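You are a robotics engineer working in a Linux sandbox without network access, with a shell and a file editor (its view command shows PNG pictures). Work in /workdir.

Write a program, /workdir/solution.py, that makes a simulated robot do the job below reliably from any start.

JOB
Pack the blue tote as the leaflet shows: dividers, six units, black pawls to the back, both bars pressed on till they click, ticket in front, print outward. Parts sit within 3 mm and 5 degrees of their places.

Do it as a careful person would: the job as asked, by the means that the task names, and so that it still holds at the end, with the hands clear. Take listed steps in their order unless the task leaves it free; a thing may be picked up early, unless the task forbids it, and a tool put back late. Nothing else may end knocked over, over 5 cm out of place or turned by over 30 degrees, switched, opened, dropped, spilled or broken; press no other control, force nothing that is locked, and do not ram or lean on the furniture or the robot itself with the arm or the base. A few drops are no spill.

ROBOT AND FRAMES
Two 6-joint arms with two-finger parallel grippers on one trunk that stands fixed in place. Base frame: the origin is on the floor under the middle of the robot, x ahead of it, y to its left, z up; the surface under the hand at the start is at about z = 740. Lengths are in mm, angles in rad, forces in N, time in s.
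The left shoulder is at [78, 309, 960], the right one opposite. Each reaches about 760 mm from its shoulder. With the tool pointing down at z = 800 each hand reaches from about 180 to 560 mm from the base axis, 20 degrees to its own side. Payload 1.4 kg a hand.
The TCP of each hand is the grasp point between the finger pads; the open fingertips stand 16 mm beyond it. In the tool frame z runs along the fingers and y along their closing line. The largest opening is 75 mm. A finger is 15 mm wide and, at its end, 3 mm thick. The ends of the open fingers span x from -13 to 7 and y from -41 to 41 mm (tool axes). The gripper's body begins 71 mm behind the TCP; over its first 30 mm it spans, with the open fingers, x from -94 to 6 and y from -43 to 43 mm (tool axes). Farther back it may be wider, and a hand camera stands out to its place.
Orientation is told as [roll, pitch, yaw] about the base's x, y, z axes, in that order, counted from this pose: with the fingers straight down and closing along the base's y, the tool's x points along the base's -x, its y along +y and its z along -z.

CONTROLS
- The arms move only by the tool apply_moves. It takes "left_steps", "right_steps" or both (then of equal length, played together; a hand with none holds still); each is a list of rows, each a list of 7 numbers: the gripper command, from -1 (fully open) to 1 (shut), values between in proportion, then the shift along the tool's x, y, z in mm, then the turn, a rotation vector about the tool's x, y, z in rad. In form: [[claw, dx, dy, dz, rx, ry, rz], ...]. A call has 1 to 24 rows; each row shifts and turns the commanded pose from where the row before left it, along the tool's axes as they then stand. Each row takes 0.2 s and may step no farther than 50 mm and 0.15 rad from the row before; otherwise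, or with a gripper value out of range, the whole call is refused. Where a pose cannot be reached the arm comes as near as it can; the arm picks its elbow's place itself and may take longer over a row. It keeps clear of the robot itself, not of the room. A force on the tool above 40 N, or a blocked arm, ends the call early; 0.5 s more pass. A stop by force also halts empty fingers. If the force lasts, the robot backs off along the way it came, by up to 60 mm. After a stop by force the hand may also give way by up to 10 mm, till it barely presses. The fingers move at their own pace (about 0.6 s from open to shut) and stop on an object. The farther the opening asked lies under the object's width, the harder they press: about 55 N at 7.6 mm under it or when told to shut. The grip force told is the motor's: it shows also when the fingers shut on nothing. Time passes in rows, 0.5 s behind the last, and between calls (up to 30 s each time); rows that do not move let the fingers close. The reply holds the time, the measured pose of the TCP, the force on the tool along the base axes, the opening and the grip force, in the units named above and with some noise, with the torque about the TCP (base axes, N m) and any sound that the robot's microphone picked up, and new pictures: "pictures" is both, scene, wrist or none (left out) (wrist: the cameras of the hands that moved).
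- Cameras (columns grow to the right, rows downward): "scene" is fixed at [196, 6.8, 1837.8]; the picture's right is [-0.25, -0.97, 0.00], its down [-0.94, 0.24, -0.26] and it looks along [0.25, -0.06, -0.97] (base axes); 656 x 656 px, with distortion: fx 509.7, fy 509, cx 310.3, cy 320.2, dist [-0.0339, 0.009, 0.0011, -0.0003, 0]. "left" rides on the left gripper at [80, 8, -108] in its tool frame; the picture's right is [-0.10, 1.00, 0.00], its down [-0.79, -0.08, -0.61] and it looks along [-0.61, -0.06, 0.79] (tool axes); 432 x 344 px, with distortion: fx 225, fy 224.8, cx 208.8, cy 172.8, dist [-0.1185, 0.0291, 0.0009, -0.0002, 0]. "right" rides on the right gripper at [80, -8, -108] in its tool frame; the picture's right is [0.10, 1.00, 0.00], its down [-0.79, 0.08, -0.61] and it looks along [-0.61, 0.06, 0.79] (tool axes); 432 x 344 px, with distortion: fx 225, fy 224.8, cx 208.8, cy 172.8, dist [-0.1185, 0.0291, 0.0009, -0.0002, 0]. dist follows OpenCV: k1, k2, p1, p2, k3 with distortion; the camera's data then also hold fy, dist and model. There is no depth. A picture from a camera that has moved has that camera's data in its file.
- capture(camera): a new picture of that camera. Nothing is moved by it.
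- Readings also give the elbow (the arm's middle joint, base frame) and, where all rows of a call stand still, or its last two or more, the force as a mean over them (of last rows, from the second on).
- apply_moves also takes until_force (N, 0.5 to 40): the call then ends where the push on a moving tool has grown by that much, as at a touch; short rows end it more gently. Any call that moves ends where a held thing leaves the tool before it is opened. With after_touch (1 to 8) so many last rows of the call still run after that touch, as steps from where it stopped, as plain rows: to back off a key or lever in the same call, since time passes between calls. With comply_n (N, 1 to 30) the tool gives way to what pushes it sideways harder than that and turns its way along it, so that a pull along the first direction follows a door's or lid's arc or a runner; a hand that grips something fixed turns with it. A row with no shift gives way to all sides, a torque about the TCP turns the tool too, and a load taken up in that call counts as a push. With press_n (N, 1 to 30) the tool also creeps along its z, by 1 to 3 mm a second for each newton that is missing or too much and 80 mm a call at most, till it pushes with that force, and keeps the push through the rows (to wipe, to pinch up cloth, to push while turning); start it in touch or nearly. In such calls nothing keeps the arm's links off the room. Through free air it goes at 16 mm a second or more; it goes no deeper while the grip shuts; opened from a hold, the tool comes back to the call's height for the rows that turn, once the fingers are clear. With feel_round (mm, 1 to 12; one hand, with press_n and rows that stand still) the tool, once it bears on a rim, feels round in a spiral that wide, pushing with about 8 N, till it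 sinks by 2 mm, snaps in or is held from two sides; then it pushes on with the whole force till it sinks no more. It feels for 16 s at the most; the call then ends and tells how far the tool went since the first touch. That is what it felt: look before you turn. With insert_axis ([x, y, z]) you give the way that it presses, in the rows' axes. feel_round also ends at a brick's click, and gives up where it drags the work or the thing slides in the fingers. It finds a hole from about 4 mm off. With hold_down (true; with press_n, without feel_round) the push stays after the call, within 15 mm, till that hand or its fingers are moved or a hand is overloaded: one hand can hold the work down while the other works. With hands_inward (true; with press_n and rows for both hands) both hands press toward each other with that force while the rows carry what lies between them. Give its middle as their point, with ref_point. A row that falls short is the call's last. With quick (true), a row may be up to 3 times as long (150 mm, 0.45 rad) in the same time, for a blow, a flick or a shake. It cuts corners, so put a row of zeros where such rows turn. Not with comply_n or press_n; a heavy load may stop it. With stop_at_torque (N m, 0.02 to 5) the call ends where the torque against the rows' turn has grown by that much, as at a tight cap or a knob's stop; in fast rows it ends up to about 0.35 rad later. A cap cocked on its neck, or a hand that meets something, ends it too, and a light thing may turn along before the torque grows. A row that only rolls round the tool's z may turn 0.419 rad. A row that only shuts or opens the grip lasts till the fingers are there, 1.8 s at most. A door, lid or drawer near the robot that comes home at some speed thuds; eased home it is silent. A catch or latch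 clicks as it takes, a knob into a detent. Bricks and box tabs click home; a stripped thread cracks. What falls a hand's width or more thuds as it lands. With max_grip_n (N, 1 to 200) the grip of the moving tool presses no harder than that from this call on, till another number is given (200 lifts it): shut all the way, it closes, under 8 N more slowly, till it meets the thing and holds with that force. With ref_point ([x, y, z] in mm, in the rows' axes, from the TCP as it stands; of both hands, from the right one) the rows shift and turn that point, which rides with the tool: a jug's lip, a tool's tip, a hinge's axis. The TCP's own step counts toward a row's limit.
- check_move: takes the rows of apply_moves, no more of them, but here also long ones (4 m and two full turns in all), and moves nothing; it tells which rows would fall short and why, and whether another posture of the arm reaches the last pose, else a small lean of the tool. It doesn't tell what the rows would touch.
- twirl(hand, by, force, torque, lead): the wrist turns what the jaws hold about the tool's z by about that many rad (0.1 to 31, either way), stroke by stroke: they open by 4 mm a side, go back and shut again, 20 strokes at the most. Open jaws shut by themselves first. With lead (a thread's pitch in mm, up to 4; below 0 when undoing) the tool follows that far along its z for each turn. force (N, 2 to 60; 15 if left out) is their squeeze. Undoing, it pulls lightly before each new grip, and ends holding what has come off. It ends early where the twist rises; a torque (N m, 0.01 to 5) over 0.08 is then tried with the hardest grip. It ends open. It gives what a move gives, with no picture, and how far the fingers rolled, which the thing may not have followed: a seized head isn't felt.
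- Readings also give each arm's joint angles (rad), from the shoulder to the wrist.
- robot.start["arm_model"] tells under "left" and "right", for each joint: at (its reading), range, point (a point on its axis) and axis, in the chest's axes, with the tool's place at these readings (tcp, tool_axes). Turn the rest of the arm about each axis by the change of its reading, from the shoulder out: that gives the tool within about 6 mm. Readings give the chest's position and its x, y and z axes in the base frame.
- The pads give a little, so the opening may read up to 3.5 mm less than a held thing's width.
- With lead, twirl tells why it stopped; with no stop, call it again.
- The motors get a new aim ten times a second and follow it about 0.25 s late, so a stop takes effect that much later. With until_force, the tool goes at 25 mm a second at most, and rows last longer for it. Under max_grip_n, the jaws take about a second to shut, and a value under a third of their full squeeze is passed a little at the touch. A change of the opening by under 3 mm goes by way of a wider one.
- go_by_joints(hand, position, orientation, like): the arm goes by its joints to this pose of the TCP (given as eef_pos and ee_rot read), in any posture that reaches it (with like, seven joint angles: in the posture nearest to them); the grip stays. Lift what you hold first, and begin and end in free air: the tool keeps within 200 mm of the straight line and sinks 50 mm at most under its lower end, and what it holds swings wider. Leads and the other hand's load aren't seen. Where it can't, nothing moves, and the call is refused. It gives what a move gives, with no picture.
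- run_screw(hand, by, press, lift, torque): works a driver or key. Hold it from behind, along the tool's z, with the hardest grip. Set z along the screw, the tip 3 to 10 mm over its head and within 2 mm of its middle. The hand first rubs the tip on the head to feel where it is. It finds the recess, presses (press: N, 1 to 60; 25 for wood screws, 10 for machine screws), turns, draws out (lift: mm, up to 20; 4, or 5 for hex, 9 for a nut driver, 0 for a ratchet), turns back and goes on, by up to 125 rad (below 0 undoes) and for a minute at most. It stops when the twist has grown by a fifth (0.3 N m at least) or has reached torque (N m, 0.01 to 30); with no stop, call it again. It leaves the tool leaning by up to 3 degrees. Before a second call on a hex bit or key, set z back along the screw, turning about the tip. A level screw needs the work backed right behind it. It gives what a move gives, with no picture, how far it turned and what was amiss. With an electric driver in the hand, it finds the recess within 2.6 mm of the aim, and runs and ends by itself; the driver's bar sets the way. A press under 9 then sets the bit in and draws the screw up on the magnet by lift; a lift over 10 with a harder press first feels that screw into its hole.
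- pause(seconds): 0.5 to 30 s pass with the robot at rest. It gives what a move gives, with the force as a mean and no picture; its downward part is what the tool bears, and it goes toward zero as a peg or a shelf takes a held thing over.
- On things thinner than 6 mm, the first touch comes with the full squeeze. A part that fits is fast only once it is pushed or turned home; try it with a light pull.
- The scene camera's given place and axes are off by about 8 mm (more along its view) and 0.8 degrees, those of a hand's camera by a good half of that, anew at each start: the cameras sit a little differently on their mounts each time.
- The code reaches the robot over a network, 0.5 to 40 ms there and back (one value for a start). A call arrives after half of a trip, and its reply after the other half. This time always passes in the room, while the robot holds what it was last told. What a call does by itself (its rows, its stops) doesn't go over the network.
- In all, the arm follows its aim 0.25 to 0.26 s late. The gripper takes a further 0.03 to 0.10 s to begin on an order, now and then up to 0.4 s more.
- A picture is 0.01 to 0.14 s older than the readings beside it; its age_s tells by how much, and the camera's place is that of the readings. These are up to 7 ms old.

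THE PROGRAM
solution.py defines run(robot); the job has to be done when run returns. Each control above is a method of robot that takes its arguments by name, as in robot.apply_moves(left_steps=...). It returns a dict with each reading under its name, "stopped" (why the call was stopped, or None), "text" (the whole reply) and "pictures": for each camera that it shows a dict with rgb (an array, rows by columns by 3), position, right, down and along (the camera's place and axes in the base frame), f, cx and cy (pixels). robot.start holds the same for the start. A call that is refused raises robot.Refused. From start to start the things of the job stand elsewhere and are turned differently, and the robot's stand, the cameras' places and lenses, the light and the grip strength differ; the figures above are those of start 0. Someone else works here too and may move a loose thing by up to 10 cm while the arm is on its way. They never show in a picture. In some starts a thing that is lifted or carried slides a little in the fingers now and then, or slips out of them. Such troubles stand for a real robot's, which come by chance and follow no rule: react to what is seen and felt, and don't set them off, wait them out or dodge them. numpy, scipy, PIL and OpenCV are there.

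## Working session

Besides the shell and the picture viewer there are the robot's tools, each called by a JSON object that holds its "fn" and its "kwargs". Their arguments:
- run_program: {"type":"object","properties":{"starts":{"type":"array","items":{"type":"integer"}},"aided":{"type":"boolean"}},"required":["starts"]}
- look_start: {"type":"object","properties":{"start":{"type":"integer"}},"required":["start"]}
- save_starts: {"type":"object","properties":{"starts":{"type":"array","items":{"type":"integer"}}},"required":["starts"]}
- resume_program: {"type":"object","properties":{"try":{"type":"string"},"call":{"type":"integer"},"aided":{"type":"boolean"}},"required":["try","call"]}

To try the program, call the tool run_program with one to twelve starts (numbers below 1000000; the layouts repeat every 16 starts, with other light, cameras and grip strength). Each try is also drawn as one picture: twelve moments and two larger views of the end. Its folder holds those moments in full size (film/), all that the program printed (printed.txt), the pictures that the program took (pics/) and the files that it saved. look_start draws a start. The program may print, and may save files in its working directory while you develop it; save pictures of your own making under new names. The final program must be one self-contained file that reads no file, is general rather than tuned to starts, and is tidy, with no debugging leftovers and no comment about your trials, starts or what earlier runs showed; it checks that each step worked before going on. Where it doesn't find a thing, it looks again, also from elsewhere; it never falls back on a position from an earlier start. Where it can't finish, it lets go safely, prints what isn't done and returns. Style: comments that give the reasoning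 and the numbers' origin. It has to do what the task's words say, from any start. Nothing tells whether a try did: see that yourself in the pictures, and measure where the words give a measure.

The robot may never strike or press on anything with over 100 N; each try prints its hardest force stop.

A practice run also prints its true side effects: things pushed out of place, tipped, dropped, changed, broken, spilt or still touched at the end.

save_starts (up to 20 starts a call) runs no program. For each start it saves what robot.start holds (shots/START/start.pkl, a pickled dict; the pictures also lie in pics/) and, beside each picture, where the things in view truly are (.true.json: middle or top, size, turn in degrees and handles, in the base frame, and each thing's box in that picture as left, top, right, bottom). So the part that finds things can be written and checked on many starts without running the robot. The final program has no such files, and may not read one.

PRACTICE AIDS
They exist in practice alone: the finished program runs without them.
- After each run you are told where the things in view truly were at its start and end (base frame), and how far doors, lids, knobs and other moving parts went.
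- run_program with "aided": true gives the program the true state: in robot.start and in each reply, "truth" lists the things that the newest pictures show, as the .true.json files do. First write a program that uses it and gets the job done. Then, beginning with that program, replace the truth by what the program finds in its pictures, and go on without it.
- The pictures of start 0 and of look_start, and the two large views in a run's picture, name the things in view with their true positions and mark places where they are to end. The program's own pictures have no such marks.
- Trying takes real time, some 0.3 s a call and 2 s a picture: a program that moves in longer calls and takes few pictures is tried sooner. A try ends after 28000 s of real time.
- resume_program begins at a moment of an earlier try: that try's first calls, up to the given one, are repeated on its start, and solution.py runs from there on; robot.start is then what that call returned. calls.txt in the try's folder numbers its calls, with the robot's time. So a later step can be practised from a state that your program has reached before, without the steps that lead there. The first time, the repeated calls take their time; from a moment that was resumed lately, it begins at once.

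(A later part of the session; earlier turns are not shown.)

```bash
cd /workdir; ls; wc -l src/*.py dev/*.py; cat dev/mk.sh; cat src/a_geom.py src/b_shapes.py
```

```text
bak
dev
pics
runs
shots
solution.py
src
start0
v
   200 src/a_geom.py
   296 src/b_shapes.py
   329 src/c_vision.py
   331 src/d_arm.py
   147 src/e_bench.py
    92 src/e_parts.py
   167 src/f_find.py
   216 src/g_hands.py
   231 src/h_job.py
    14 dev/an0.py
    11 dev/an1.py
    23 dev/an2.py
    26 dev/arr.py
    18 dev/bench.py
    35 dev/cal0.py
    37 dev/cal1.py
    37 dev/cal2.py
    26 dev/cal7.py
    11 dev/cmd.py
    13 dev/cmd2.py
     8 dev/crop.py
    45 dev/data.py
    26 dev/e1.py
    28 dev/e2.py
    20 dev/e3.py
    19 dev/e4.py
    46 dev/e5.py
    11 dev/e6.py
    16 dev/e7.py
    24 dev/e8.py
    26 dev/e9.py
    88 dev/ed.py
    23 dev/esterr.py
    48 dev/exp_head.py
    47 dev/fing0.py
    36 dev/fit.py
    20 dev/fr0.py
    12 dev/fr1.py
    23 dev/fr2.py
    13 dev/fr3.py
    30 dev/fr4.py
    25 dev/fr5.py
    15 dev/fr6.py
    39 dev/fr7.py
    30 dev/free.py
     4 dev/full.py
    19 dev/g0.py
    11 dev/g1.py
    12 dev/g2.py
    14 dev/g3.py
    26 dev/k0.py
    39 dev/kin.py
    31 dev/kin_body.py
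    11 dev/leaf.py
    34 dev/lib.py
   112 dev/log_head.py
    14 dev/mont.py
    21 dev/ortho.py
     7 dev/ov.py
    10 dev/pic.py
    19 dev/plan0.py
    10 dev/plan1.py
    19 dev/plan2.py
    23 dev/r1.py
    31 dev/rack0.py
    62 dev/rack1.py
    18 dev/scene0.py
    66 dev/sfm.py
    33 dev/snap.py
    13 dev/strokes.py
     4 dev/sub.py
    13 dev/t.py
    21 dev/t1.py
     9 dev/t2.py
    13 dev/tk.py
    95 dev/tote0.py
    27 dev/tote1.py
    57 dev/tote2.py
    10 dev/tr.py
    19 dev/unit0.py
    29 dev/unit1.py
    46 dev/vis0.py
    17 dev/x1.py
    13 dev/x2.py
    17 dev/x3.py
  4027 total
#!/bin/bash
cd /workdir; cat src/[a-z]_*.py dev/log_head.py "$@" > solution.py; python -c "import ast;ast.parse(open('solution.py').read())"
import collections
import contextlib
import functools
import itertools

import cv2
import numpy as np
from scipy.ndimage import gaussian_filter1d, maximum_filter1d
from scipy.spatial import ConvexHull
from scipy.spatial.transform import Rotation

# ----------------------------------------------------------------------------
# Poses (4 x 4 matrices, mm) and the arms' kinematics
# ----------------------------------------------------------------------------

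DEG = np.pi / 180
DOWN = np.diag([-1.0, 1.0, -1.0])  # the tool's axes at roll = pitch = yaw = 0
UP = np.array([0.0, 0.0, 1.0])
SIDE = {"left": 1, "right": -1}


def rot(vector):
    return cv2.Rodrigues(np.array(vector, float))[0]


def rotvec(matrix):
    return Rotation.from_matrix(matrix).as_rotvec()


def pose(position=(0, 0, 0), axes=None):
    out = np.eye(4)
    out[:3, 3] = position
    if axes is not None:
        out[:3, :3] = axes
    return out


def flat(x, y, z, yaw=0.0):
    return pose((x, y, z), rot((0, 0, yaw)))


def inv(frame):
    return pose(-frame[:3, :3].T @ frame[:3, 3], frame[:3, :3].T)


def place(frame, points):
    return np.asarray(points, float) @ frame[:3, :3].T + frame[:3, 3]


def shifted(frame, shift):
    return pose(frame[:3, 3] + shift, frame[:3, :3])


def yaw_of(frame):
    return np.arctan2(frame[1, 0], frame[0, 0])


def wrap(angle):
    return (angle + np.pi) % (2 * np.pi) - np.pi


def unit_vectors(vectors):
    return vectors / (np.linalg.norm(vectors, axis=-1, keepdims=True) + 1e-12)


def hand_axes(yaw, lean=0.0):
    """Tool axes with a level closing line; a positive lean points the fingers ahead."""
    return rot((0, 0, yaw)) @ rot((0, -lean, 0)) @ DOWN


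# Link sizes: robot.start["arm_model"] turned back to all readings zero.
UPPER_ARM = 264.0
FOREARM = np.hypot(60.0, 245.0)
FOREARM_BEND = np.arctan2(60.0, 245.0)
WRIST_LINK = 74.0
WRIST_IN_TOOL = np.array([-44.0, 0.0, -166.3])  # where the last two axes cross
JOINT_LOW = np.array([-2.58, -1.535, 0.035, -1.535, 0.035, -2.059])
JOINT_HIGH = np.array([3.01, 2.059, 3.054, 1.535, 3.106, 2.059])
# A straight elbow (0.24) spans 516 mm. At 0.52 the span is 511 mm, and the
# command can still lead the joint by its friction.
ELBOW_LOW = 0.52


def shoulder(side):
    return np.array([60.0, 300.0 * side, 960.0])


def forward(side, joints):
    """The tool's pose, and a point on and the direction of each joint's axis."""
    steps = [(0, 0, 0), (20, 0, 0), (0, 0, UPPER_ARM), (-60, 0, 245), (0, 0, WRIST_LINK), (0, 0, 0)]
    local = [(0, 0, -side), (0, 1, 0), (0, 1, 0), (0, 1, 0), (-side, 0, 0), (0, 1, 0)]
    at, axes = shoulder(side), np.eye(3)
    points, directions = np.zeros((6, 3)), np.zeros((6, 3))
    for k in range(6):
        at = at + axes @ steps[k]
        points[k], directions[k] = at, axes @ local[k]
        axes = axes @ rot(np.multiply(local[k], joints[k]))
    axes = axes @ np.array([[1, 0, 0], [0, 0, -side], [0, side, 0]])
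    return pose(at - axes @ WRIST_IN_TOOL, axes), points, directions


def inverse(side, tool):
    """Joint angles with the elbow up, for one pose or an array of them. Beyond reach the
    elbow's angle falls below its range."""
    wrist = tool[..., :3, :3] @ WRIST_IN_TOOL + tool[..., :3, 3] - shoulder(side)
    swing = np.arctan2(wrist[..., 1], wrist[..., 0])
    out = np.stack([np.cos(swing), np.sin(swing), 0 * swing], -1)
    x, z = tool[..., :3, 0], tool[..., :3, 2]
    aside = np.arcsin(np.clip(z[..., 1] * out[..., 0] - z[..., 0] * out[..., 1], -1, 1))
    pitch = np.arctan2((z * out).sum(-1), z[..., 2]) % (2 * np.pi)
    ahead = (wrist * out).sum(-1) - 20 - WRIST_LINK * np.sin(pitch)
    above = wrist[..., 2] - WRIST_LINK * np.cos(pitch)
    cosine = (ahead**2 + above**2 - UPPER_ARM**2 - FOREARM**2) / (2 * UPPER_ARM * FOREARM)
    bend = np.arccos(np.clip(cosine, -1, 1))
    lift = np.arctan2(ahead, above) - np.arctan2(
        FOREARM * np.sin(bend), UPPER_ARM + FOREARM * np.cos(bend))
    elbow = bend + FOREARM_BEND
    level = np.cos(pitch)[..., None] * out - np.sin(pitch)[..., None] * UP
    roll = np.arctan2((np.cross(level, x) * z).sum(-1), (level * x).sum(-1))
    return np.stack([-side * swing, lift, elbow - np.maximum(cosine - 1, 0), pitch - lift - elbow,
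                     np.pi / 2 + side * aside, -side * roll], -1)


def joint_margin(joints):
    """How far the joints stay inside the range used here (rad; below 0: outside).

    0.04 rad at each end is left for the command's lead over the friction.
    """
    inside = np.minimum(joints - JOINT_LOW, JOINT_HIGH - joints).min(-1) - 0.04
    return np.minimum(inside, joints[..., 2] - ELBOW_LOW)


def gravity_torques(tool, points, directions):
    """Torque of the arm's own weight at each joint (N m), from rough link masses."""
    centres = [(points[1] + points[2]) / 2, (points[2] + points[3]) / 2, points[4],
               place(tool, (-35, 0, -100))]
    torques = np.zeros(6)
    for centre, mass, last in zip(centres, (1.4, 1.0, 0.8, 0.7), (2, 3, 4, 6)):
        lever = centre - points[:last]
        torques[:last] += 9.81e-3 * mass * (
            lever[:, 0] * directions[:last, 1] - lever[:, 1] * directions[:last, 0])
    return torques


# ----------------------------------------------------------------------------
# One Kalman filter for everything that is not known exactly
# ----------------------------------------------------------------------------


class Belief:
    """Mean and covariance of all unknowns: the arms' errors and the things' poses.

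    Frames report their pose together with a 6 x n matrix that tells how they
    move (shift at the origin, then turn) when the unknowns change.
    """

    def __init__(self):
        self.mean = np.zeros(0)
        self.cov = np.zeros((0, 0))

    def add(self, sigmas):
        block = slice(len(self.mean), len(self.mean) + len(sigmas))
        self.mean = np.r_[self.mean, np.zeros(len(sigmas))]
        self.cov = np.pad(self.cov, (0, len(sigmas)))
        self.reset(block, sigmas)
        return block

    def copy(self):
        return self.mean.copy(), self.cov.copy()

    def restore(self, state):
        self.mean, self.cov = (part.copy() for part in state)

    def reset(self, block, sigmas):
        self.fade(block, np.zeros(len(sigmas)), sigmas)

    def fade(self, block, keep, sigmas):
        """Keep only a share of what is known of a block; the rest goes back to its prior."""
        self.mean[block] *= keep
        self.cov[block] *= keep[:, None]
        self.cov[:, block] *= keep
        self.loosen(block, np.sqrt(1 - keep**2) * sigmas)

    def loosen(self, block, sigmas):
        self.cov[block, block] += np.diag(np.square(sigmas))

    def tie(self, block, index, gains):
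        """Let a block follow another unknown, besides its own spread."""
        self.cov[block] += np.outer(gains, self.cov[index])
        self.cov[:, block] += np.outer(self.cov[:, index], gains)

    def frame(self, parent, motion, nominal, block):
        """A frame that lies at nominal in its parent, but for the errors in block."""
        error = self.mean[block]
        frame = parent @ pose(nominal[:3, 3] + error[:3], rot(error[3:]) @ nominal[:3, :3])
        motion = np.zeros((6, len(self.mean))) if motion is None else motion.copy()
        axes = parent[:3, :3]
        motion[:3, block] = np.c_[axes, np.cross(frame[:3, 3], axes.T).T]
        motion[3:, block] = np.c_[np.zeros((3, 3)), axes]
        return frame, motion


# ----------------------------------------------------------------------------
# Shapes: convex solids for what hides what, and edges to find in pictures
# ----------------------------------------------------------------------------

# Typical colours (RGB) in the cameras' pictures; only their hue and rough brightness count.
COLOURS = {"blue": (50, 90, 190), "grey": (120, 120, 124), "plate": (100, 100, 103),
           "white": (215, 205, 215), "yellow": (235, 200, 70), "black": (45, 45, 45),
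           "green": (70, 130, 70), "wood": (180, 130, 100), "other": (150, 145, 145)}
MATERIAL = {name: k for k, name in enumerate(COLOURS)}
RGB = np.array(list(COLOURS.values()), float)


class Shape:
    """A rigid shape in its own frame."""

    def __init__(self):
        self.solids, self.materials, self.corners = [], [], []
        self.points, self.tangents = np.zeros((0, 3)), np.zeros((0, 3))
        self.weights, self.edge_ids = np.zeros(0), np.zeros(0, int)

    def hull(self, corners, material):
        corners = np.array(corners, float)
        planes = np.unique(ConvexHull(corners).equations.round(4) + 0.0, axis=0)
        self.solids.append(planes[np.argsort(-planes[:, 2])])  # the top face comes first
        self.materials.append(MATERIAL[material])
        self.corners.append(corners)
        self.planes = np.concatenate(self.solids).astype(np.float32)
        self.firsts = np.cumsum([0] + [len(solid) for solid in self.solids[:-1]])
        self.low = np.concatenate(self.corners).min(0)
        self.high = np.concatenate(self.corners).max(0)

    def box(self, xs, ys, zs, material):
        self.hull(list(itertools.product(xs, ys, zs)), material)

    def prism(self, outline, zs, material):
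        self.hull([(x, y, z) for x, y in outline for z in zs], material)

    def cylinder(self, x, y, radius, zs, material):
        self.prism(ring(x, y, radius, 12), zs, material)

    def add_edge(self, points, tangents, weight):
        """Samples on one edge err together, so a long edge counts as about three samples."""
        share = weight * min(1.0, 3 / len(points))
        self.edge_ids = np.r_[self.edge_ids, np.full(len(points), self.edge_ids.max(initial=-1) + 1)]
        self.points = np.r_[self.points, points]
        self.tangents = np.r_[self.tangents, unit_vectors(tangents)]
        self.weights = np.r_[self.weights, np.full(len(points), share)]

    def line(self, start, end, weight=1.0, spacing=6.0):
        span = np.subtract(end, start, dtype=float)
        count = max(1, round(np.linalg.norm(span) / spacing))
        along = (np.arange(count)[:, None] + 0.5) / count
        self.add_edge(start + along * span, np.tile(span, (count, 1)), weight)

    def curve(self, points, weight=1.0):
        points = np.array(points, float)
        self.add_edge((points[1:] + points[:-1]) / 2, np.diff(points, axis=0), weight)

    def circle(self, x, y, z, radius, weight=1.0, count=16):
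        points = np.c_[ring(x, y, radius, count), np.full(count, z)]
        self.add_edge(points, np.roll(points, -1, 0) - np.roll(points, 1, 0), 2 * weight)

    def trace(self, origin, rays):
        """Where each ray first enters the shape (in ray lengths), the material there,
        and whether that is a top face."""
        depth = np.full(len(rays), np.inf)
        material, top = np.zeros(len(rays), int), np.zeros(len(rays), bool)
        slabs = (np.array([self.low, self.high]) - origin)[:, None] / (rays + 1e-9)
        near = np.nonzero(np.maximum(slabs.min(0).max(1), 0) < slabs.max(0).min(1))[0]
        if len(near):
            slope = rays[near].astype(np.float32) @ self.planes[:, :3].T
            slope[slope == 0] = 1e-9
            reach = -(self.planes[:, :3] @ origin.astype(np.float32) + self.planes[:, 3]) / slope
            enter = np.maximum.reduceat(np.where(slope < 0, reach, -np.inf), self.firsts, 1)
            leave = np.minimum.reduceat(np.where(slope > 0, reach, np.inf), self.firsts, 1)
            enter[(enter >= leave) | (enter < 0)] = np.inf
            first, rows = enter.argmin(1), np.arange(len(near))
            depth[near] = enter[rows, first]
            material[near] = np.array(self.materials)[first]
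            top[near] = reach[rows, self.firsts[first]] == enter[rows, first]
        return depth, material, top

    def outline(self):
        """Points on the solids' edges, some 6 mm apart."""
        points = []
        for corners in self.corners:
            pairs = {pair for face in ConvexHull(corners).simplices
                     for pair in itertools.combinations(sorted(face), 2)}
            for a, b in corners[list(pairs)]:
                points.append(np.linspace(a, b, int(np.linalg.norm(b - a) / 6) + 2))
        points = np.concatenate(points)
        return points[np.unique(np.round(points / 3), axis=0, return_index=True)[1]]

    def distance(self, points):
        """A lower bound of each point's distance from the shape (below 0: inside)."""
        heights = points @ self.planes[:, :3].T + self.planes[:, 3]
        return np.maximum.reduceat(heights, self.firsts, 1).min(1)


def ring(x, y, radius, count):
    angles = np.arange(count) * 2 * np.pi / count
    return np.c_[x + radius * np.cos(angles), y + radius * np.sin(angles)]


def finger_shape(sign, carriage):
    """A finger in the tool's frame, at opening 0: a blade that thickens toward its root.

    The corners were triangulated from the hand cameras' pictures at several openings.
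    The finger on the camera's side has its carriage in front.
    """
    shape, mirror = Shape(), np.array([1, sign, 1])
    tip, bend = (6, 2.9, 16.5), (6.3, 7.5, -10.9)
    knee, top = ((5.5, 24, -48.5), (3.1, 25.7, -68)) if carriage else ((6.4, 24.9, -53.1), (6.4, 25, -61.2))
    heel, flank, root = (-7, -0.3, 14), (-29.4, 1, -10.9), (-75, 3.6, -62)
    shape.hull(mirror * [tip, (6, 0, 16.5), heel, (-7, 2.4, 14), bend, (6.3, 0, -10.9), flank,
                         (-29.4, 6.5, -10.9)], "black")
    shape.hull(mirror * [bend, (6.3, 0, -10.9), flank, knee, top, (top[0], 2, top[2]), root,
                         (-75, *top[1:]), (-75, 2, top[2])], "black")
    for start, end in ((tip, bend), (bend, knee), (knee, top), (heel, root), (top, (-30, *top[1:]))):
        trim = 0.1 * np.subtract(end, start)
        shape.line(mirror * (start + trim), mirror * (end - trim), spacing=3)
    if carriage:
        shape.box((1, 5), (-35 * sign, 20 * sign), (-70, -61.6), "black")
        shape.line((5, -35 * sign, -70), (5, -35 * sign, -66), spacing=2)
    return shape


def palm_shape(side):
    """The gripper's body (sizes from the task), the wrist, and the camera on its stalk."""
    shape = Shape()
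    shape.box((-94, 1), (-43, 43), (-101, -70.5), "black")
    shape.line((1, -32 * side, -70.5), (1, -5 * side, -70.5), spacing=3)
    shape.cylinder(-44, 0, 33, (-200, -101), "black")
    shape.box((-20, 80), (8 * side - 9, 8 * side + 9), (-132, -116), "black")
    shape.hull(place(pose((80, 8 * side, -108), rot((0, -0.657, 0))),
                     list(itertools.product((-14, 14), (-14, 14), (-26, -1)))), "black")
    return shape


TABLE_Z = 740.0  # given in the task

# The tote, measured on close-up pictures. Its frame lies in the middle of its
# underside, x toward the back (the leaflet), y to the left.
TOTE_X, TOTE_Y, TOTE_RIM = 106.0, 134.4, 64.0
WALL, FLOOR = 2.5, 4.0
SLOT_Y, SLOT_TOP, POCKET_TOP = 44.5, 58.0, 55.0
SOCKET_X, SOCKET_Y = 114.0, 89.0


def tote_shape():
    shape = Shape()
    shape.box((-TOTE_X, TOTE_X), (-TOTE_Y, TOTE_Y), (0, FLOOR), "blue")
    in_x, in_y = TOTE_X - WALL, TOTE_Y - WALL
    for s in (1, -1):
        shape.box((s * in_x, s * TOTE_X), (-TOTE_Y, TOTE_Y), (0, TOTE_RIM), "blue")
        shape.box((-TOTE_X, TOTE_X), (s * in_y, s * TOTE_Y), (0, TOTE_RIM), "blue")
        shape.line((s * TOTE_X, -128, TOTE_RIM), (s * TOTE_X, 128, TOTE_RIM), 1.5, 8)
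        shape.line((s * in_x, -126, TOTE_RIM), (s * in_x, 126, TOTE_RIM), 0.5, 8)
        shape.line((-98, s * in_y, TOTE_RIM), (98, s * in_y, TOTE_RIM), 0.5, 8)
        shape.box((-70, 70), (s * TOTE_Y, s * 144.6), (59, TOTE_RIM), "blue")  # the handle
        shape.line((-66, s * 144.6, TOTE_RIM), (66, s * 144.6, TOTE_RIM), 0.7, 8)
        shape.box((-112, -TOTE_X), (s * 32, s * 41), (10, POCKET_TOP), "blue")  # the pocket's side
        shape.box((-5, 5), (s * 126.5, s * in_y), (FLOOR, SLOT_TOP), "blue")  # ribs
        for t in (1, -1):
            shape.box((s * 98, s * in_x), (t * 39.5, t * 49.5), (FLOOR, SLOT_TOP), "blue")
            shape.line((t * 74, s * TOTE_Y, TOTE_RIM), (t * 102, s * TOTE_Y, TOTE_RIM), 0.7, 7)
            shape.line((t * 70, s * 137, TOTE_RIM), (t * 70, s * 143, TOTE_RIM), 0.4, 3)
            shape.line((s * 105.7, t * 134.1, 10), (s * 105.7, t * 134.1, 58), 0.3, 8)
            shape.cylinder(s * SOCKET_X, t * SOCKET_Y, 8.2, (48, TOTE_RIM), "blue")
            shape.circle(s * SOCKET_X, t * SOCKET_Y, TOTE_RIM, 8.2)
            shape.circle(s * SOCKET_X, t * SOCKET_Y, TOTE_RIM, 4.1, 0.7, 12)
    shape.box((-112, -TOTE_X), (-41, 41), (10, 19), "blue")
    return shape


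# A unit's frame lies under its tube, x toward the side of the pawl.
UNIT_TOP, UNIT_BODY, UNIT_RADIUS, TUBE_RADIUS = 54.0, 28.5, 32.3, 12.6
PAWL = (28.3, -18.8)


def unit_shape():
    shape, radius = Shape(), UNIT_RADIUS
    angles = np.linspace(-np.pi / 2, np.pi / 2, 13)
    arc = radius * np.c_[np.cos(angles), np.sin(angles)]
    front = np.array([(-38.2, radius), (-43.7, 18), (-45.2, 0), (-44.7, -20), (-49.3, -radius)])
    shape.prism(np.r_[arc, front[:4], [(-44.7, -radius)]], (13.5, UNIT_BODY), "white")
    shape.prism([front[3], front[4], (-40, -radius)], (13.5, UNIT_BODY), "white")
    front = np.c_[[np.interp(np.arange(13) / 3, range(5), column) for column in front.T]].T
    for z, weight in ((UNIT_BODY, 1.0), (13.5, 0.5)):
        for outline in (arc[:7], arc[6:], front):
            shape.curve(np.c_[outline, np.full(len(outline), z)], weight)
        for s in (1, -1):
            shape.line((-34, s * radius, z), (-2, s * radius, z), weight, 4)
    for (x, y), top, outer, inner in (((0, 0), UNIT_TOP + 0.5, TUBE_RADIUS, 10.65), (PAWL, 35.9, 13.5, 11.7)):
        shape.cylinder(x, y, outer, (UNIT_BODY, top), "white")
        shape.cylinder(x, y, inner, (top - 1, top + 0.05), "grey")  # the dark hollow
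        shape.circle(x, y, top, outer, 0.5)
        shape.circle(x, y, top, inner)
    shape.cylinder(*PAWL, 8.5, (35, 36.0), "black")
    return shape


# The frames of dividers and ticket lie in the middle of their lower edges, x along them.
LONG, SHORT, DIVIDER_HEIGHT, DIVIDER_THICKNESS = 262.0, 205.0, 50.0, 3.0
TICKET_SIZE, TICKET_THICKNESS = 74.0, 2.0


def divider_shape(length):
    """The long divider has two notches from above, a short one has one from below."""
    shape, end, half, top = Shape(), length / 2, DIVIDER_THICKNESS / 2, DIVIDER_HEIGHT
    notches = [-SLOT_Y, SLOT_Y] if length == LONG else [0.0]
    mouth = top if length == LONG else 0.0
    ends = np.reshape([-end, *(x + d for x in notches for d in (-2, 2)), end], (-1, 2))
    shape.box((-end, end), (-half, half), (top / 2, top - mouth), "grey")
    for xs in ends:
        shape.box(xs, (-half, half), (top / 2, mouth), "grey")
    for y in (half, -half):
        for low, high in ends:
            shape.line((low + 5, y, top), (high - 5, y, top))
            shape.line((low + 5, y, 0), (high - 5, y, 0), 0.3, 9)
        for s in (1, -1):
            shape.line((s * end, y, 14), (s * end, y, top - 2), 1.0, 4)
            for x in notches:
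                shape.line((x + 2 * s, y, top / 2), (x + 2 * s, y, abs(mouth - 7)), 0.4, 4)
    return shape


def ticket_shape():
    """The print, with its green band on top, is on the side of +y."""
    shape, end, half, band = Shape(), TICKET_SIZE / 2, TICKET_THICKNESS / 2, 56.0
    shape.box((-end, end), (-half, half), (0, TICKET_SIZE), "white")
    shape.box((-end, end), (half, half + 0.05), (band, TICKET_SIZE - 0.3), "green")
    shape.line((-34, half, band), (34, half, band), 1.0, 5)
    for y in (half, -half):
        shape.line((-34, y, TICKET_SIZE), (34, y, TICKET_SIZE), 1.0, 5)
        shape.line((-34, y, 0), (34, y, 0), 0.5, 5)
        for s in (1, -1):
            shape.line((s * end, y, 2), (s * end, y, band - 2), 1.0, 5)
            shape.line((s * end, y, band + 2), (s * end, y, TICKET_SIZE - 2), 0.5, 4)
    return shape


# A bar's frame lies in the middle of its underside, x along it.
BAR_END, BAR_WIDTH, BAR_HEIGHT, PIN_LENGTH = 124.0, 18.0, 12.0, 10.0


def bar_shape():
    shape, half, corner = Shape(), BAR_WIDTH / 2, 5.0
    angles = np.linspace(0, np.pi / 2, 4)
    quarter = np.c_[BAR_END - corner + corner * np.cos(angles), half - corner + corner * np.sin(angles)]
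    nose = np.r_[quarter[::-1], quarter * [1, -1]]
    shape.prism(np.r_[nose, -nose], (0, BAR_HEIGHT), "yellow")
    for s in (1, -1):
        shape.cylinder(s * SOCKET_X, 0, 4.0, (-PIN_LENGTH, 0), "yellow")
        for z, weight in ((BAR_HEIGHT, 1.0), (0.0, 0.3)):
            shape.curve(np.c_[s * nose, np.full(len(nose), z)], weight)
            for t in (1, -1):
                shape.line((t * 3, s * half, z), (t * 116, s * half, z), 0.7 * weight, 7)
    return shape


# The rack's frame lies on the table under the middle of its plate, with the tote's axes.
RACK_TOP, CLIP_TOP = 12.0, 27.0
RACK_FROM_TOTE = (-12.0, -272.5)
LONG_ROW, SHORT_ROWS, BAR_ROWS = 4.5, (80.5, 42.5), (-33.5, -73.5)
SHORT_X, TICKET_CLIP = 35.0, (-112.0, 59.5)


def rack_shape():
    shape, x, y = Shape(), 146.0, 98.0
    shape.box((-x, x), (-y, y), (2.5, RACK_TOP), "plate")
    for s in (1, -1):
        for z, weight in ((RACK_TOP, 1.0), (2.5, 0.4)):
            shape.line((s * x, -90, z), (s * x, 90, z), weight, 8)
            shape.line((-138, s * y, z), (138, s * y, z), weight, 10)
    for row, middle in itertools.product((LONG_ROW, *SHORT_ROWS), (-25, 96)):
        for s in (1, -1):
            shape.box((middle - 8, middle + 8), (row + s * 1.8, row + s * 4), (RACK_TOP, CLIP_TOP), "plate")
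    for s in (1, -1):
        shape.box(TICKET_CLIP[0] + s * np.array([1.3, 4]), TICKET_CLIP[1] + np.array([-22.5, 22.5]),
                  (RACK_TOP, CLIP_TOP), "plate")
    return shape


def surroundings_shape():
    """Only to keep clear of, in the tote's frame: the leaning leaflet with its prop, and what
    lies on the benches to each side."""
    shape = Shape()
    for x in range(149, 281, 12):
        shape.box((x, 300), (-285, 175), (0, 2 * (x + 6 - 147)), "other")
    for ys in ((420, 900), (-900, -435)):
        shape.box((-330, 300), ys, (0, 60), "other")
    return shape
```

```bash
cd /workdir; cat src/d_arm.py src/e_bench.py
```

```text
# ----------------------------------------------------------------------------
# The arms: where they truly are, and how to bring them to a pose
# ----------------------------------------------------------------------------

# Friction: a joint moves once its command is this far (rad) from the middle of a band. Fitted
# to commands and readings in free air: the arm's weight (per N m) widens the band and moves it.
FRICTION = np.array([8.9, 13.0, 18.3, 22.5, 19.3, 14.8]) * 1e-3
FRICTION_BY_WEIGHT = np.array([0, 1.9, 0, 0, 0, 0]) * 1e-3
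MIDDLE_BY_WEIGHT = np.array([0, -0.5, -0.55, -0.6, 0, 0]) * 1e-3
STIFFNESS = np.array([80, 80, 80, 10, 10, 10.0])  # N m per rad
LEAST_STEP = np.array([0.7, 1.5, 6.0, 1.5, 1.5, 1.5]) * 1e-3  # smaller ones come out by chance
RELUCTANCE = np.array([30, 0, 150, 30, 30, 15.0])  # mm per rad: the elbow is the coarsest to trim
# How links depart from their motors, fitted to hand-camera poses: bend per N m of
# weight, and backlash (the link trails the motor's last motion).
BEND = np.array([0.0, 0.8, 2.5, 1.3, 10.0, 0.0]) * 1e-3
BACKLASH = np.array([2.9, 1.3, 0.0, 1.2, 2.5, 2.5]) * 1e-3
OFFSET_SIGMA = np.array([10, 10, 10, 60, 35, 45]) * 1e-3  # the task: mostly 2 to 6 degrees
SLOP_SIGMA = np.array([1.0, 0.8, 0.8, 1.5, 1.5, 3.0]) * 1e-3  # what the fit leaves
STAND_PITCH = -0.013
OPEN = 75.0


class Trouble(Exception):
    """A step did not work."""


def tool_reading(reply, name):
    return pose(reply[name + "_eef_pos"],
                Rotation.from_euler("xyz", reply[name + "_ee_rot"]).as_matrix() @ DOWN)


class HandPart:
    """A finger (sign 1 or -1: its side along the tool's y) or the palm (sign 0)."""

    def __init__(self, arm, sign):
        self.arm, self.sign, self.name = arm, sign, f"{arm.name} hand {sign}"
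        self.shape = finger_shape(sign, sign == arm.side) if sign else palm_shape(arm.side)

    def locate(self):
        tool, motion = self.arm.locate()
        return tool @ pose((0, self.sign * self.arm.opening / 2, 0)), motion

    @property
    def frame(self):
        return self.locate()[0]


class Arm:
    def __init__(self, rig, name):
        self.rig, self.belief, self.name, self.side = rig, rig.belief, name, SIDE[name]
        start = rig.robot.start
        self.offsets = self.belief.add(OFFSET_SIGMA)
        self.stand_error = self.belief.add([2.5, 3.5, 2.5, 0.002, 0.004, 0.002])
        # The task has the fingertips off by only some millimetres, so the shoulder's
        # place makes up for most of what the wrist's offset does on its 230 mm lever.
        self.belief.tie(self.stand_error, self.offsets.start + 3, [230, 0, -45, 0, 0, 0])
        self.bend = self.belief.add(0.3 * BEND + 3e-4)
        self.backlash = self.belief.add(np.array([1, 0.5, 0.3, 1, 1, 3]) * 1e-3)
        self.slop = self.belief.add(SLOP_SIGMA)
        self.mount_error = self.belief.add([4, 3, 5, 0.008, 0.008, 0.008])
        self.command = tool_reading(start, name)
        self.mount = inv(self.command) @ camera_pose(start["pictures"][name])
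        self.joints = inverse(self.side, self.command)
        self.play = np.zeros(6)  # -1 to 1: the side of its backlash that each motor is on
        self.opening, self.asked_opening = start[name + "_gripper_width"], OPEN
        self.band_error = np.zeros((2, 6))  # of its middle and its half width, as learnt so far
        self.force, self.held, self.adrift = np.zeros(3), None, False
        self.parts = [HandPart(self, sign) for sign in (1, -1, 0)]

    def advance(self, joints):
        step = joints - self.joints
        self.play = np.clip(self.play + step / 0.003, -1, 1)
        # The unexplained error is new after a joint has gone some 0.15 rad.
        self.belief.fade(self.slop, np.exp(-abs(step) / 0.15), SLOP_SIGMA)
        self.joints = joints

    def read(self, reply):
        reading = tool_reading(reply, self.name)
        self.advance(inverse(self.side, reading))
        self.opening = reply[self.name + "_gripper_width"]
        self.force = np.array(reply[self.name + "_ft_force"])

    def true_joints(self, joints, play):
        mean = self.belief.mean
        weight = gravity_torques(*forward(self.side, joints))
        return (joints + mean[self.offsets] + mean[self.slop] + (BEND + mean[self.bend]) * weight
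                - (BACKLASH + mean[self.backlash]) * play), weight

    def stand(self):
        nominal = pose(shoulder(self.side), rot((0, STAND_PITCH, 0)))
        stand, motion = self.belief.frame(np.eye(4), None, nominal, self.stand_error)
        return stand @ pose(-shoulder(self.side)), motion

    def locate(self, joints=None, play=None):
        """The tool's true pose, and its motion by the unknowns."""
        joints = self.joints if joints is None else joints
        play = self.play if play is None else play
        angles, weight = self.true_joints(joints, play)
        tool, points, directions = forward(self.side, angles)
        base, motion = self.stand()
        directions = directions @ base[:3, :3].T
        twists = np.c_[np.cross(place(base, points), directions), directions].T
        motion[:, self.offsets] = motion[:, self.slop] = twists
        motion[:, self.bend] = twists * weight
        motion[:, self.backlash] = -twists * play
        return base @ tool, motion

    @property
    def tool(self):
        return self.locate()[0]

    def locate_camera(self):
        return self.belief.frame(*self.locate(), self.mount, self.mount_error)

    def view(self, picture):
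        """A picture tells the camera's read pose more finely than a reply tells the tool's."""
        self.advance(inverse(self.side, camera_pose(picture) @ inv(self.mount)))
        return View(picture, self.locate_camera)

    def joints_for(self, tool, play=0.0):
        """The readings at which the tool truly has this pose."""
        angles = inverse(self.side, inv(self.stand()[0]) @ tool)
        joints = angles - self.belief.mean[self.offsets]
        return joints + angles - self.true_joints(joints, play)[0]

    def margin(self, tools):
        return joint_margin(inverse(self.side, inv(self.stand()[0]) @ tools) - self.belief.mean[self.offsets])

    def outline(self, opening, signs=(1, -1, 0)):
        """Points on the hand's parts, in the tool's frame."""
        return np.concatenate([part.shape.outline + (0, part.sign * opening / 2, 0)
                               for part in self.parts if part.sign in signs])

    def balls(self, joints):
        """Centres and radii of balls that cover the arm: its links first, then the hand."""
        tool, points, _ = forward(self.side, joints + self.belief.mean[self.offsets])
        tool, points = self.stand()[0] @ tool, place(self.stand()[0], points)
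        links = [np.linspace(points[k], points[k + 1], n) for k, n in ((1, 6), (2, 6), (3, 2))]
        hand = place(tool, [(-44, 0, -125), (-65, 0, -80), (-10, 0, -85), (-20, 0, -35), (0, 0, 0),
                            (45, 0, -122), (86, 0, -118)])
        return np.concatenate(links + [hand]), np.r_[[45] * 6, [42] * 6, 40, 40, 45, 65, 65, 60, 42, 25, 30]

    def rows_to(self, joints):
        """Rows that take the command to these joint angles, each within a row's limits."""
        goal = forward(self.side, joints)[0]
        turn = rotvec(self.command[:3, :3].T @ goal[:3, :3])
        shift = goal[:3, 3] - self.command[:3, 3]
        count = int(max(np.linalg.norm(shift) / 49, np.linalg.norm(turn) / 0.148)) + 1
        rows = [[self.claw, *((self.command[:3, :3] @ rot(turn * k / count)).T @ shift / count).tolist(),
                 *(turn / count).tolist()] for k in range(count)]
        self.command = goal
        return rows

    def send(self, commands):
        """Play joint commands."""
        rows = [row for joints in commands for row in self.rows_to(joints)]
        for first in range(0, len(rows), 24):
            self.play_rows(rows[first:first + 24])

    def play_rows(self, rows):
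        reply = self.rig.call("apply_moves", **{self.name + "_steps": rows})
        if reply["stopped"] or "commanded pose is now" in reply["text"] or "out of reach" in reply["text"]:
            self.command, self.adrift = tool_reading(reply, self.name), True
            if self.held and "left the tool" in reply["text"]:
                self.held.lose()
            raise Trouble(f"the {self.name} arm did not get there: {reply['stopped']}")
        if self.held:
            self.check_grip()

    def check_grip(self):
        """The pads give, so the opening reads up to 3.5 mm under the width; on a sheet, 2."""
        part = self.held
        if not -(4 if part.width > 6 else 2.3) < self.opening - part.width < 2:
            part.lose()
            raise Trouble(f"the {part.name} is not between the fingers")

    def rehome(self):
        """After a stop the command is known only roughly; in free air this sets it anew."""
        self.command, self.adrift = forward(self.side, self.joints)[0], False
        angles = Rotation.from_matrix(self.command[:3, :3] @ DOWN).as_euler("xyz")
        with contextlib.suppress(self.rig.robot.Refused):
            self.rig.call("go_by_joints", hand=self.name, position=self.command[:3, 3].tolist(),
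                          orientation=angles.tolist())

    def band(self, joints):
        """The middle of the commands that leave the joints at rest there, and the half width."""
        weight = gravity_torques(*forward(self.side, joints))
        return self.band_error + [joints + MIDDLE_BY_WEIGHT * weight, FRICTION + FRICTION_BY_WEIGHT * abs(weight)]

    def follow(self, path, trust=np.inf):
        """Lead each moving joint by its friction; then return the command to the middle of
        the friction band, so that the arm does not creep. A miss of up to trust (mm) is put
        down to friction, a larger one to something in the way."""
        self.band_error[0] *= np.exp(-abs(path[-1] - self.joints).max() / 3)
        commands, heading = [], np.zeros(6)
        for joints in path:
            moving = abs(joints - self.joints) > LEAST_STEP
            heading = np.where(moving, np.sign(joints - self.joints), heading)
            middle, friction = self.band(joints)
            commands.append(middle + friction * heading)
            self.advance(np.where(moving, joints, self.joints))
        self.send(commands + 2 * commands[-1:] + [middle])
        if np.linalg.norm((forward(self.side, path[-1])[0] - forward(self.side, self.joints)[0])[:3, 3]) < trust:
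            self.learn(path[-1] - self.joints, heading)

    def learn(self, miss, heading):
        """What is missed in free air tells where the friction band lies in this posture. A
        miss that hardly moves the tool (under 70 mm per rad: a nearly straight elbow) is
        not chased, for the robot takes poses and not joint angles."""
        tool, motion = self.locate()
        twists = motion[:, self.offsets].T
        slopes = np.c_[twists[:, :3] + np.cross(twists[:, 3:], tool[:3, 3]), 150 * twists[:, 3:]]
        felt = slopes @ slopes.T
        miss = np.linalg.solve(felt + 70**2 * np.eye(6), felt @ miss) * abs(heading)
        miss *= 0.02 / max(abs(miss).max(), 0.02)
        limits = np.array([FRICTION + 0.01, 0.4 * FRICTION])
        self.band_error = np.clip(self.band_error + [0.3 * miss, 0.05 * miss * heading], -limits, limits)

    def relax(self):
        """Stop pushing."""
        self.send(self.band(self.joints)[:1])

    def hovering(self, goal, height):
        """The pose from which the shoulder's lift alone comes down to goal by height."""
        joints = self.joints_for(goal)
        joints[1] -= height / np.linalg.norm((goal[:3, 3] - shoulder(self.side))[:2])
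        return self.locate(joints, np.zeros(6))[0]

    def landing(self, goal, keys):
        """Where the shoulder's lift alone brings the key points (tool frame) level with
        goal: the joints there, what the points and the tool's turn then miss, and how
        the joints change that."""
        joints, play = self.joints.copy(), np.where(np.arange(6) == 1, 1.0, self.play)
        for _ in range(3):
            tool, motion = self.locate(joints, play)
            twists, points = motion[:, self.offsets].T, place(tool, keys)
            slopes = twists[:, None, :3] + np.cross(twists[:, None, 3:], points)
            miss = place(goal, keys) - points
            joints[1] += miss[:, 2].mean() / slopes[1, :, 2].mean()
        # Uneven height counts less than a miss sideways, a turn like a miss at 40 mm.
        miss = np.r_[(miss * (1, 1, 0.25)).ravel(), 40 * rotvec(goal[:3, :3] @ tool[:3, :3].T)]
        return joints, miss, np.c_[(slopes * (1, 1, 0.25)).reshape(6, -1), 40 * twists[:, 3:]].T

    def aim(self, goal, keys, tolerance):
        """Trim the hovering arm for a landing. Joints that stand still keep their angles
        exactly, so this is far finer than a straight move of all joints."""
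        for _ in range(7):
            _, miss, slopes = self.landing(goal, keys)
            if abs(miss[:-3]).max() < tolerance:
                return True
            used = np.ones(6, bool)
            for _ in range(2):  # the second time without the steps that are too small to make
                step = np.linalg.lstsq(np.r_[slopes * used, np.diag(RELUCTANCE)], np.r_[miss, np.zeros(6)], None)[0]
                used &= (abs(step) > LEAST_STEP) | (np.arange(6) == 1)
            step[1] = 0.0
            if not step[used].any():
                break
            self.follow([self.joints + step * used])
        return False

    def land(self, goal, keys, beyond):
        """Come down by the shoulder alone, and lean on what is met as if to go beyond (mm)."""
        joints = self.landing(shifted(goal, -beyond * UP), keys)[0]
        count = int(abs(joints[1] - self.joints[1]) / 0.006) + 1
        self.follow(np.linspace(self.joints, joints, count + 1)[1:], trust=0)

    def push(self, point, force):
        """Bear down on point with this force (N). Each joint is led by the twist of its own
        spring: a command that merely lies deeper would bend the soft wrist and push sideways."""
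        twists = self.locate()[1][:, self.offsets].T
        torques = -1e-3 * force * (twists[:, :3] + np.cross(twists[:, 3:], point))[:, 2]
        middle, friction = self.band(self.joints)
        lead = torques / STIFFNESS + np.clip(torques / STIFFNESS, -friction, friction)
        self.send([middle + share * lead for share in (0.5, 0.8, 1, 1, 1)])

    def line_path(self, goal, step=20.0, start=None):
        """Straight in the room, to a true pose."""
        start = self.tool if start is None else start
        turn, shift = rotvec(start[:3, :3].T @ goal[:3, :3]), goal[:3, 3] - start[:3, 3]
        count = int(max(np.linalg.norm(shift), 300 * np.linalg.norm(turn)) / step) + 2
        shares = np.sin(0.5 * np.pi * np.arange(1, count + 1) / count)
        poses = [pose(start[:3, 3] + s * shift, start[:3, :3] @ rot(s * turn)) for s in shares]
        path, play, last = [], self.play, self.joints_for(start, self.play)
        for tool in poses:
            play = np.clip(play + (self.joints_for(tool, play) - last) / 0.003, -1, 1)
            last = self.joints_for(tool, play)
            path.append(last)
        return path

    def tool_for(self, frame):
        """The tool's pose that brings what it holds to frame."""
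        return frame @ inv(self.held.frame) @ self.tool

    def move(self, goal, step=20.0, trust=np.inf):
        self.follow(self.line_path(goal, step), trust)

    def set_opening(self, opening):
        self.asked_opening = opening
        self.play_rows([[self.claw, 0, 0, 0, 0, 0, 0]])

    @property
    def claw(self):
        return float(np.clip(1 - 2 * self.asked_opening / OPEN, -1, 1))


def joint_path(corners, step):
    """Straight legs in joint space, each with a gentle start and end."""
    legs = []
    for start, goal in zip(corners, corners[1:]):
        count = int(abs(goal - start).max() / step * 1.4) + 2
        shares = 0.5 - 0.5 * np.cos(np.pi * np.arange(1, count + 1) / count)
        legs.append(start + shares[:, None] * (goal - start))
    return np.concatenate(legs)


class Rig:
    """The robot with its cameras, and the belief about it and about the things."""

    def __init__(self, robot):
        self.robot, self.belief = robot, Belief()
        self.arms = {name: Arm(self, name) for name in SIDE}
        self.heard = ""

    def call(self, control, **arguments):
        reply = getattr(self.robot, control)(**arguments)
        for arm in self.arms.values():
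            arm.read(reply)
        self.heard += reply["text"]
        return reply


# ----------------------------------------------------------------------------
# The bench: what stands where, looking at it, and moving clear of it
# ----------------------------------------------------------------------------

TUCKED = np.array([0.0, 0.0, 1.75, 1.25, np.pi / 2, 0.0])  # hand high, near the shoulder
PARK_SWING = -0.9  # rad outward: the arm then hides nothing from the scene camera


class Bench(Rig):
    def __init__(self, robot):
        super().__init__(robot)
        self.left, self.right = self.arms["left"], self.arms["right"]
        self.scene_error = self.belief.add([5, 5, 10, 0.011, 0.011, 0.011])
        self.things = []
        self.shares, self.fit = {}, None  # of the last look: the edges found of each thing

    def add(self, kind, *arguments):
        self.things.append(kind(self.belief, *arguments))
        return self.things[-1]

    def located(self, but=()):
        return [thing for thing in self.things if thing.nominal is not None and thing not in but]

    def other(self, arm):
        return self.right if arm is self.left else self.left

    def picture(self, arm=None):
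        """A new view from this arm's camera, or from the scene camera."""
        name = arm.name if arm else "scene"
        picture = self.robot.capture(camera=name)["pictures"][name]
        if arm:
            return arm.view(picture)
        return View(picture, lambda: self.belief.frame(np.eye(4), None, camera_pose(picture), self.scene_error))

    def bodies(self, but=(), hands=None):
        parts = [part for arm in self.arms.values() for part in arm.parts if part not in but and not hands]
        return [(thing.shape, thing.frame) for thing in self.located(but) + parts] + (hands or [])

    def freeze(self, view, anchor):
        """Tie a view to a thing that it shows, so that it still serves after the arms have moved."""
        offset, view.hands = inv(anchor.frame) @ view.locate()[0], self.bodies(self.things)
        view.locate = lambda: (anchor.frame @ offset, anchor.locate()[1])
        return view

    def see(self, views, needed, helpers=(), accept=0.55):
        """Fit things to some views; true if all that are needed were found. The helpers pin
        the camera down, and are left out where they do not fit."""
        things, self.shares = [*needed, *helpers], {}
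        while things:
            self.fit = observe(self.belief, views, things, lambda view: self.bodies(things, view.hands), accept)
            shares = self.fit.shares
            self.shares.update(shares)
            poor = [thing for thing, share in shares.items() if share < accept]
            if not poor:
                return bool(shares) and all(thing in shares for thing in needed)
            if all(thing in needed for thing in poor):
                break
            things = [thing for thing in things if thing in needed or thing not in poor]
        return False

    def gap(self, points, but=(), far=40.0):
        """The least distance of these points from the table and the things, up to far."""
        least = min(far, points[:, 2].min() - TABLE_Z)
        for thing in self.located(but):
            if not isinstance(thing.carrier, Arm):
                local = place(inv(thing.frame), points)
                local = local[((local > thing.shape.low - least) & (local < thing.shape.high + least)).all(1)]
                if len(local):
                    least = min(least, thing.shape.distance(local).min())
        return least

    def arm_gap(self, arm, joints, other_joints=None):
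        """The distance between the two arms."""
        other = self.other(arm)
        mine, radii = arm.balls(joints)
        theirs, other_radii = other.balls(other.joints if other_joints is None else other_joints)
        return (np.linalg.norm(mine[:, None] - theirs, axis=-1) - radii[:, None] - other_radii).min()

    def clearance(self, arm, joints):
        """The least distance of the arm, and of what it holds, from everything else."""
        tool = arm.locate(joints)[0]
        points = place(tool, arm.outline(max(arm.opening, arm.asked_opening)))
        if arm.held:
            load = place(tool @ inv(arm.tool) @ arm.held.frame, arm.held.shape.outline)
            centres, radii = self.other(arm).balls(self.other(arm).joints)
            if (np.linalg.norm(load[::10, None] - centres, axis=-1) < radii + 10).any():
                return 0.0
            points = np.r_[points, load]
        links = arm.balls(joints)[0][6:14]
        return min(self.gap(points), self.gap(links, far=80.0) - 40, self.arm_gap(arm, joints))

    def route(self, arm, goal):
        """Corners in joint space of a clear way to goal: straight, or with the ends drawn in."""
        start = arm.joints
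        needed = min(18.0, self.clearance(arm, start) - 2, self.clearance(arm, goal) - 2)
        draws = sorted(itertools.product((0, 0.15, 0.35, 0.65, 1), repeat=2), key=sum)
        for shares in draws:
            tucked = [np.r_[end[0], end[1:4] + share * (TUCKED - end)[1:4], end[4:]]
                      for end, share in zip((start, goal), shares) if share]
            corners = [start, *tucked, goal]
            if all(self.clearance(arm, joints) >= needed for joints in joint_path(corners, 0.07)):
                return corners
        return None

    def go(self, arm, goal):
        """Travel to these joint angles; the other arm makes room if it must."""
        corners = self.route(arm, goal) if self.arm_gap(arm, goal) > 15 else None
        if not corners and self.park(self.other(arm)):
            corners = self.route(arm, goal)
        if not corners:
            raise Trouble(f"the {arm.name} arm has no clear way")
        if arm.adrift:
            arm.rehome()
        if abs(goal - arm.joints).max() > 0.02:
            arm.follow(joint_path(corners, 0.1))

    def travel(self, arm, tool):
        self.go(arm, arm.joints_for(tool))

    def park(self, arm):
        """True if the arm had to move."""
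        goal = np.r_[PARK_SWING, TUCKED[1:]]
        corners = abs(arm.joints - goal).max() > 0.1 and self.route(arm, goal)
        if corners:
            arm.follow(joint_path(corners, 0.1))
        return bool(corners)

    def vantage(self, arm, target, yaw, distance, lean=0.0):
        """A clear tool pose, near this yaw and lean, that shows target just short of the
        fingertips (24 degrees off the tool's z; the tips are at 31)."""
        aim = arm.mount[:3, 3] + distance * np.array([-np.sin(24 * DEG), 0, np.cos(24 * DEG)])
        changes = itertools.product(np.arange(-90, 91, 15) * DEG, np.arange(-20, 61, 10) * DEG)
        for turn, more in sorted(changes, key=lambda change: np.hypot(change[0], 1.5 * change[1])):
            axes = hand_axes(yaw + turn, lean + more)
            tool = pose(target - axes @ aim, axes)
            if arm.margin(tool) > 0.02 and self.gap(place(tool, arm.outline(OPEN))) > 22:
                return tool
        return None

    def view_from(self, arm, target, yaw, distance, lean=0.0):
        tool = self.vantage(arm, target, yaw, distance, lean)
        if tool is None:
            return None
        self.travel(arm, tool)
        return self.picture(arm)
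```

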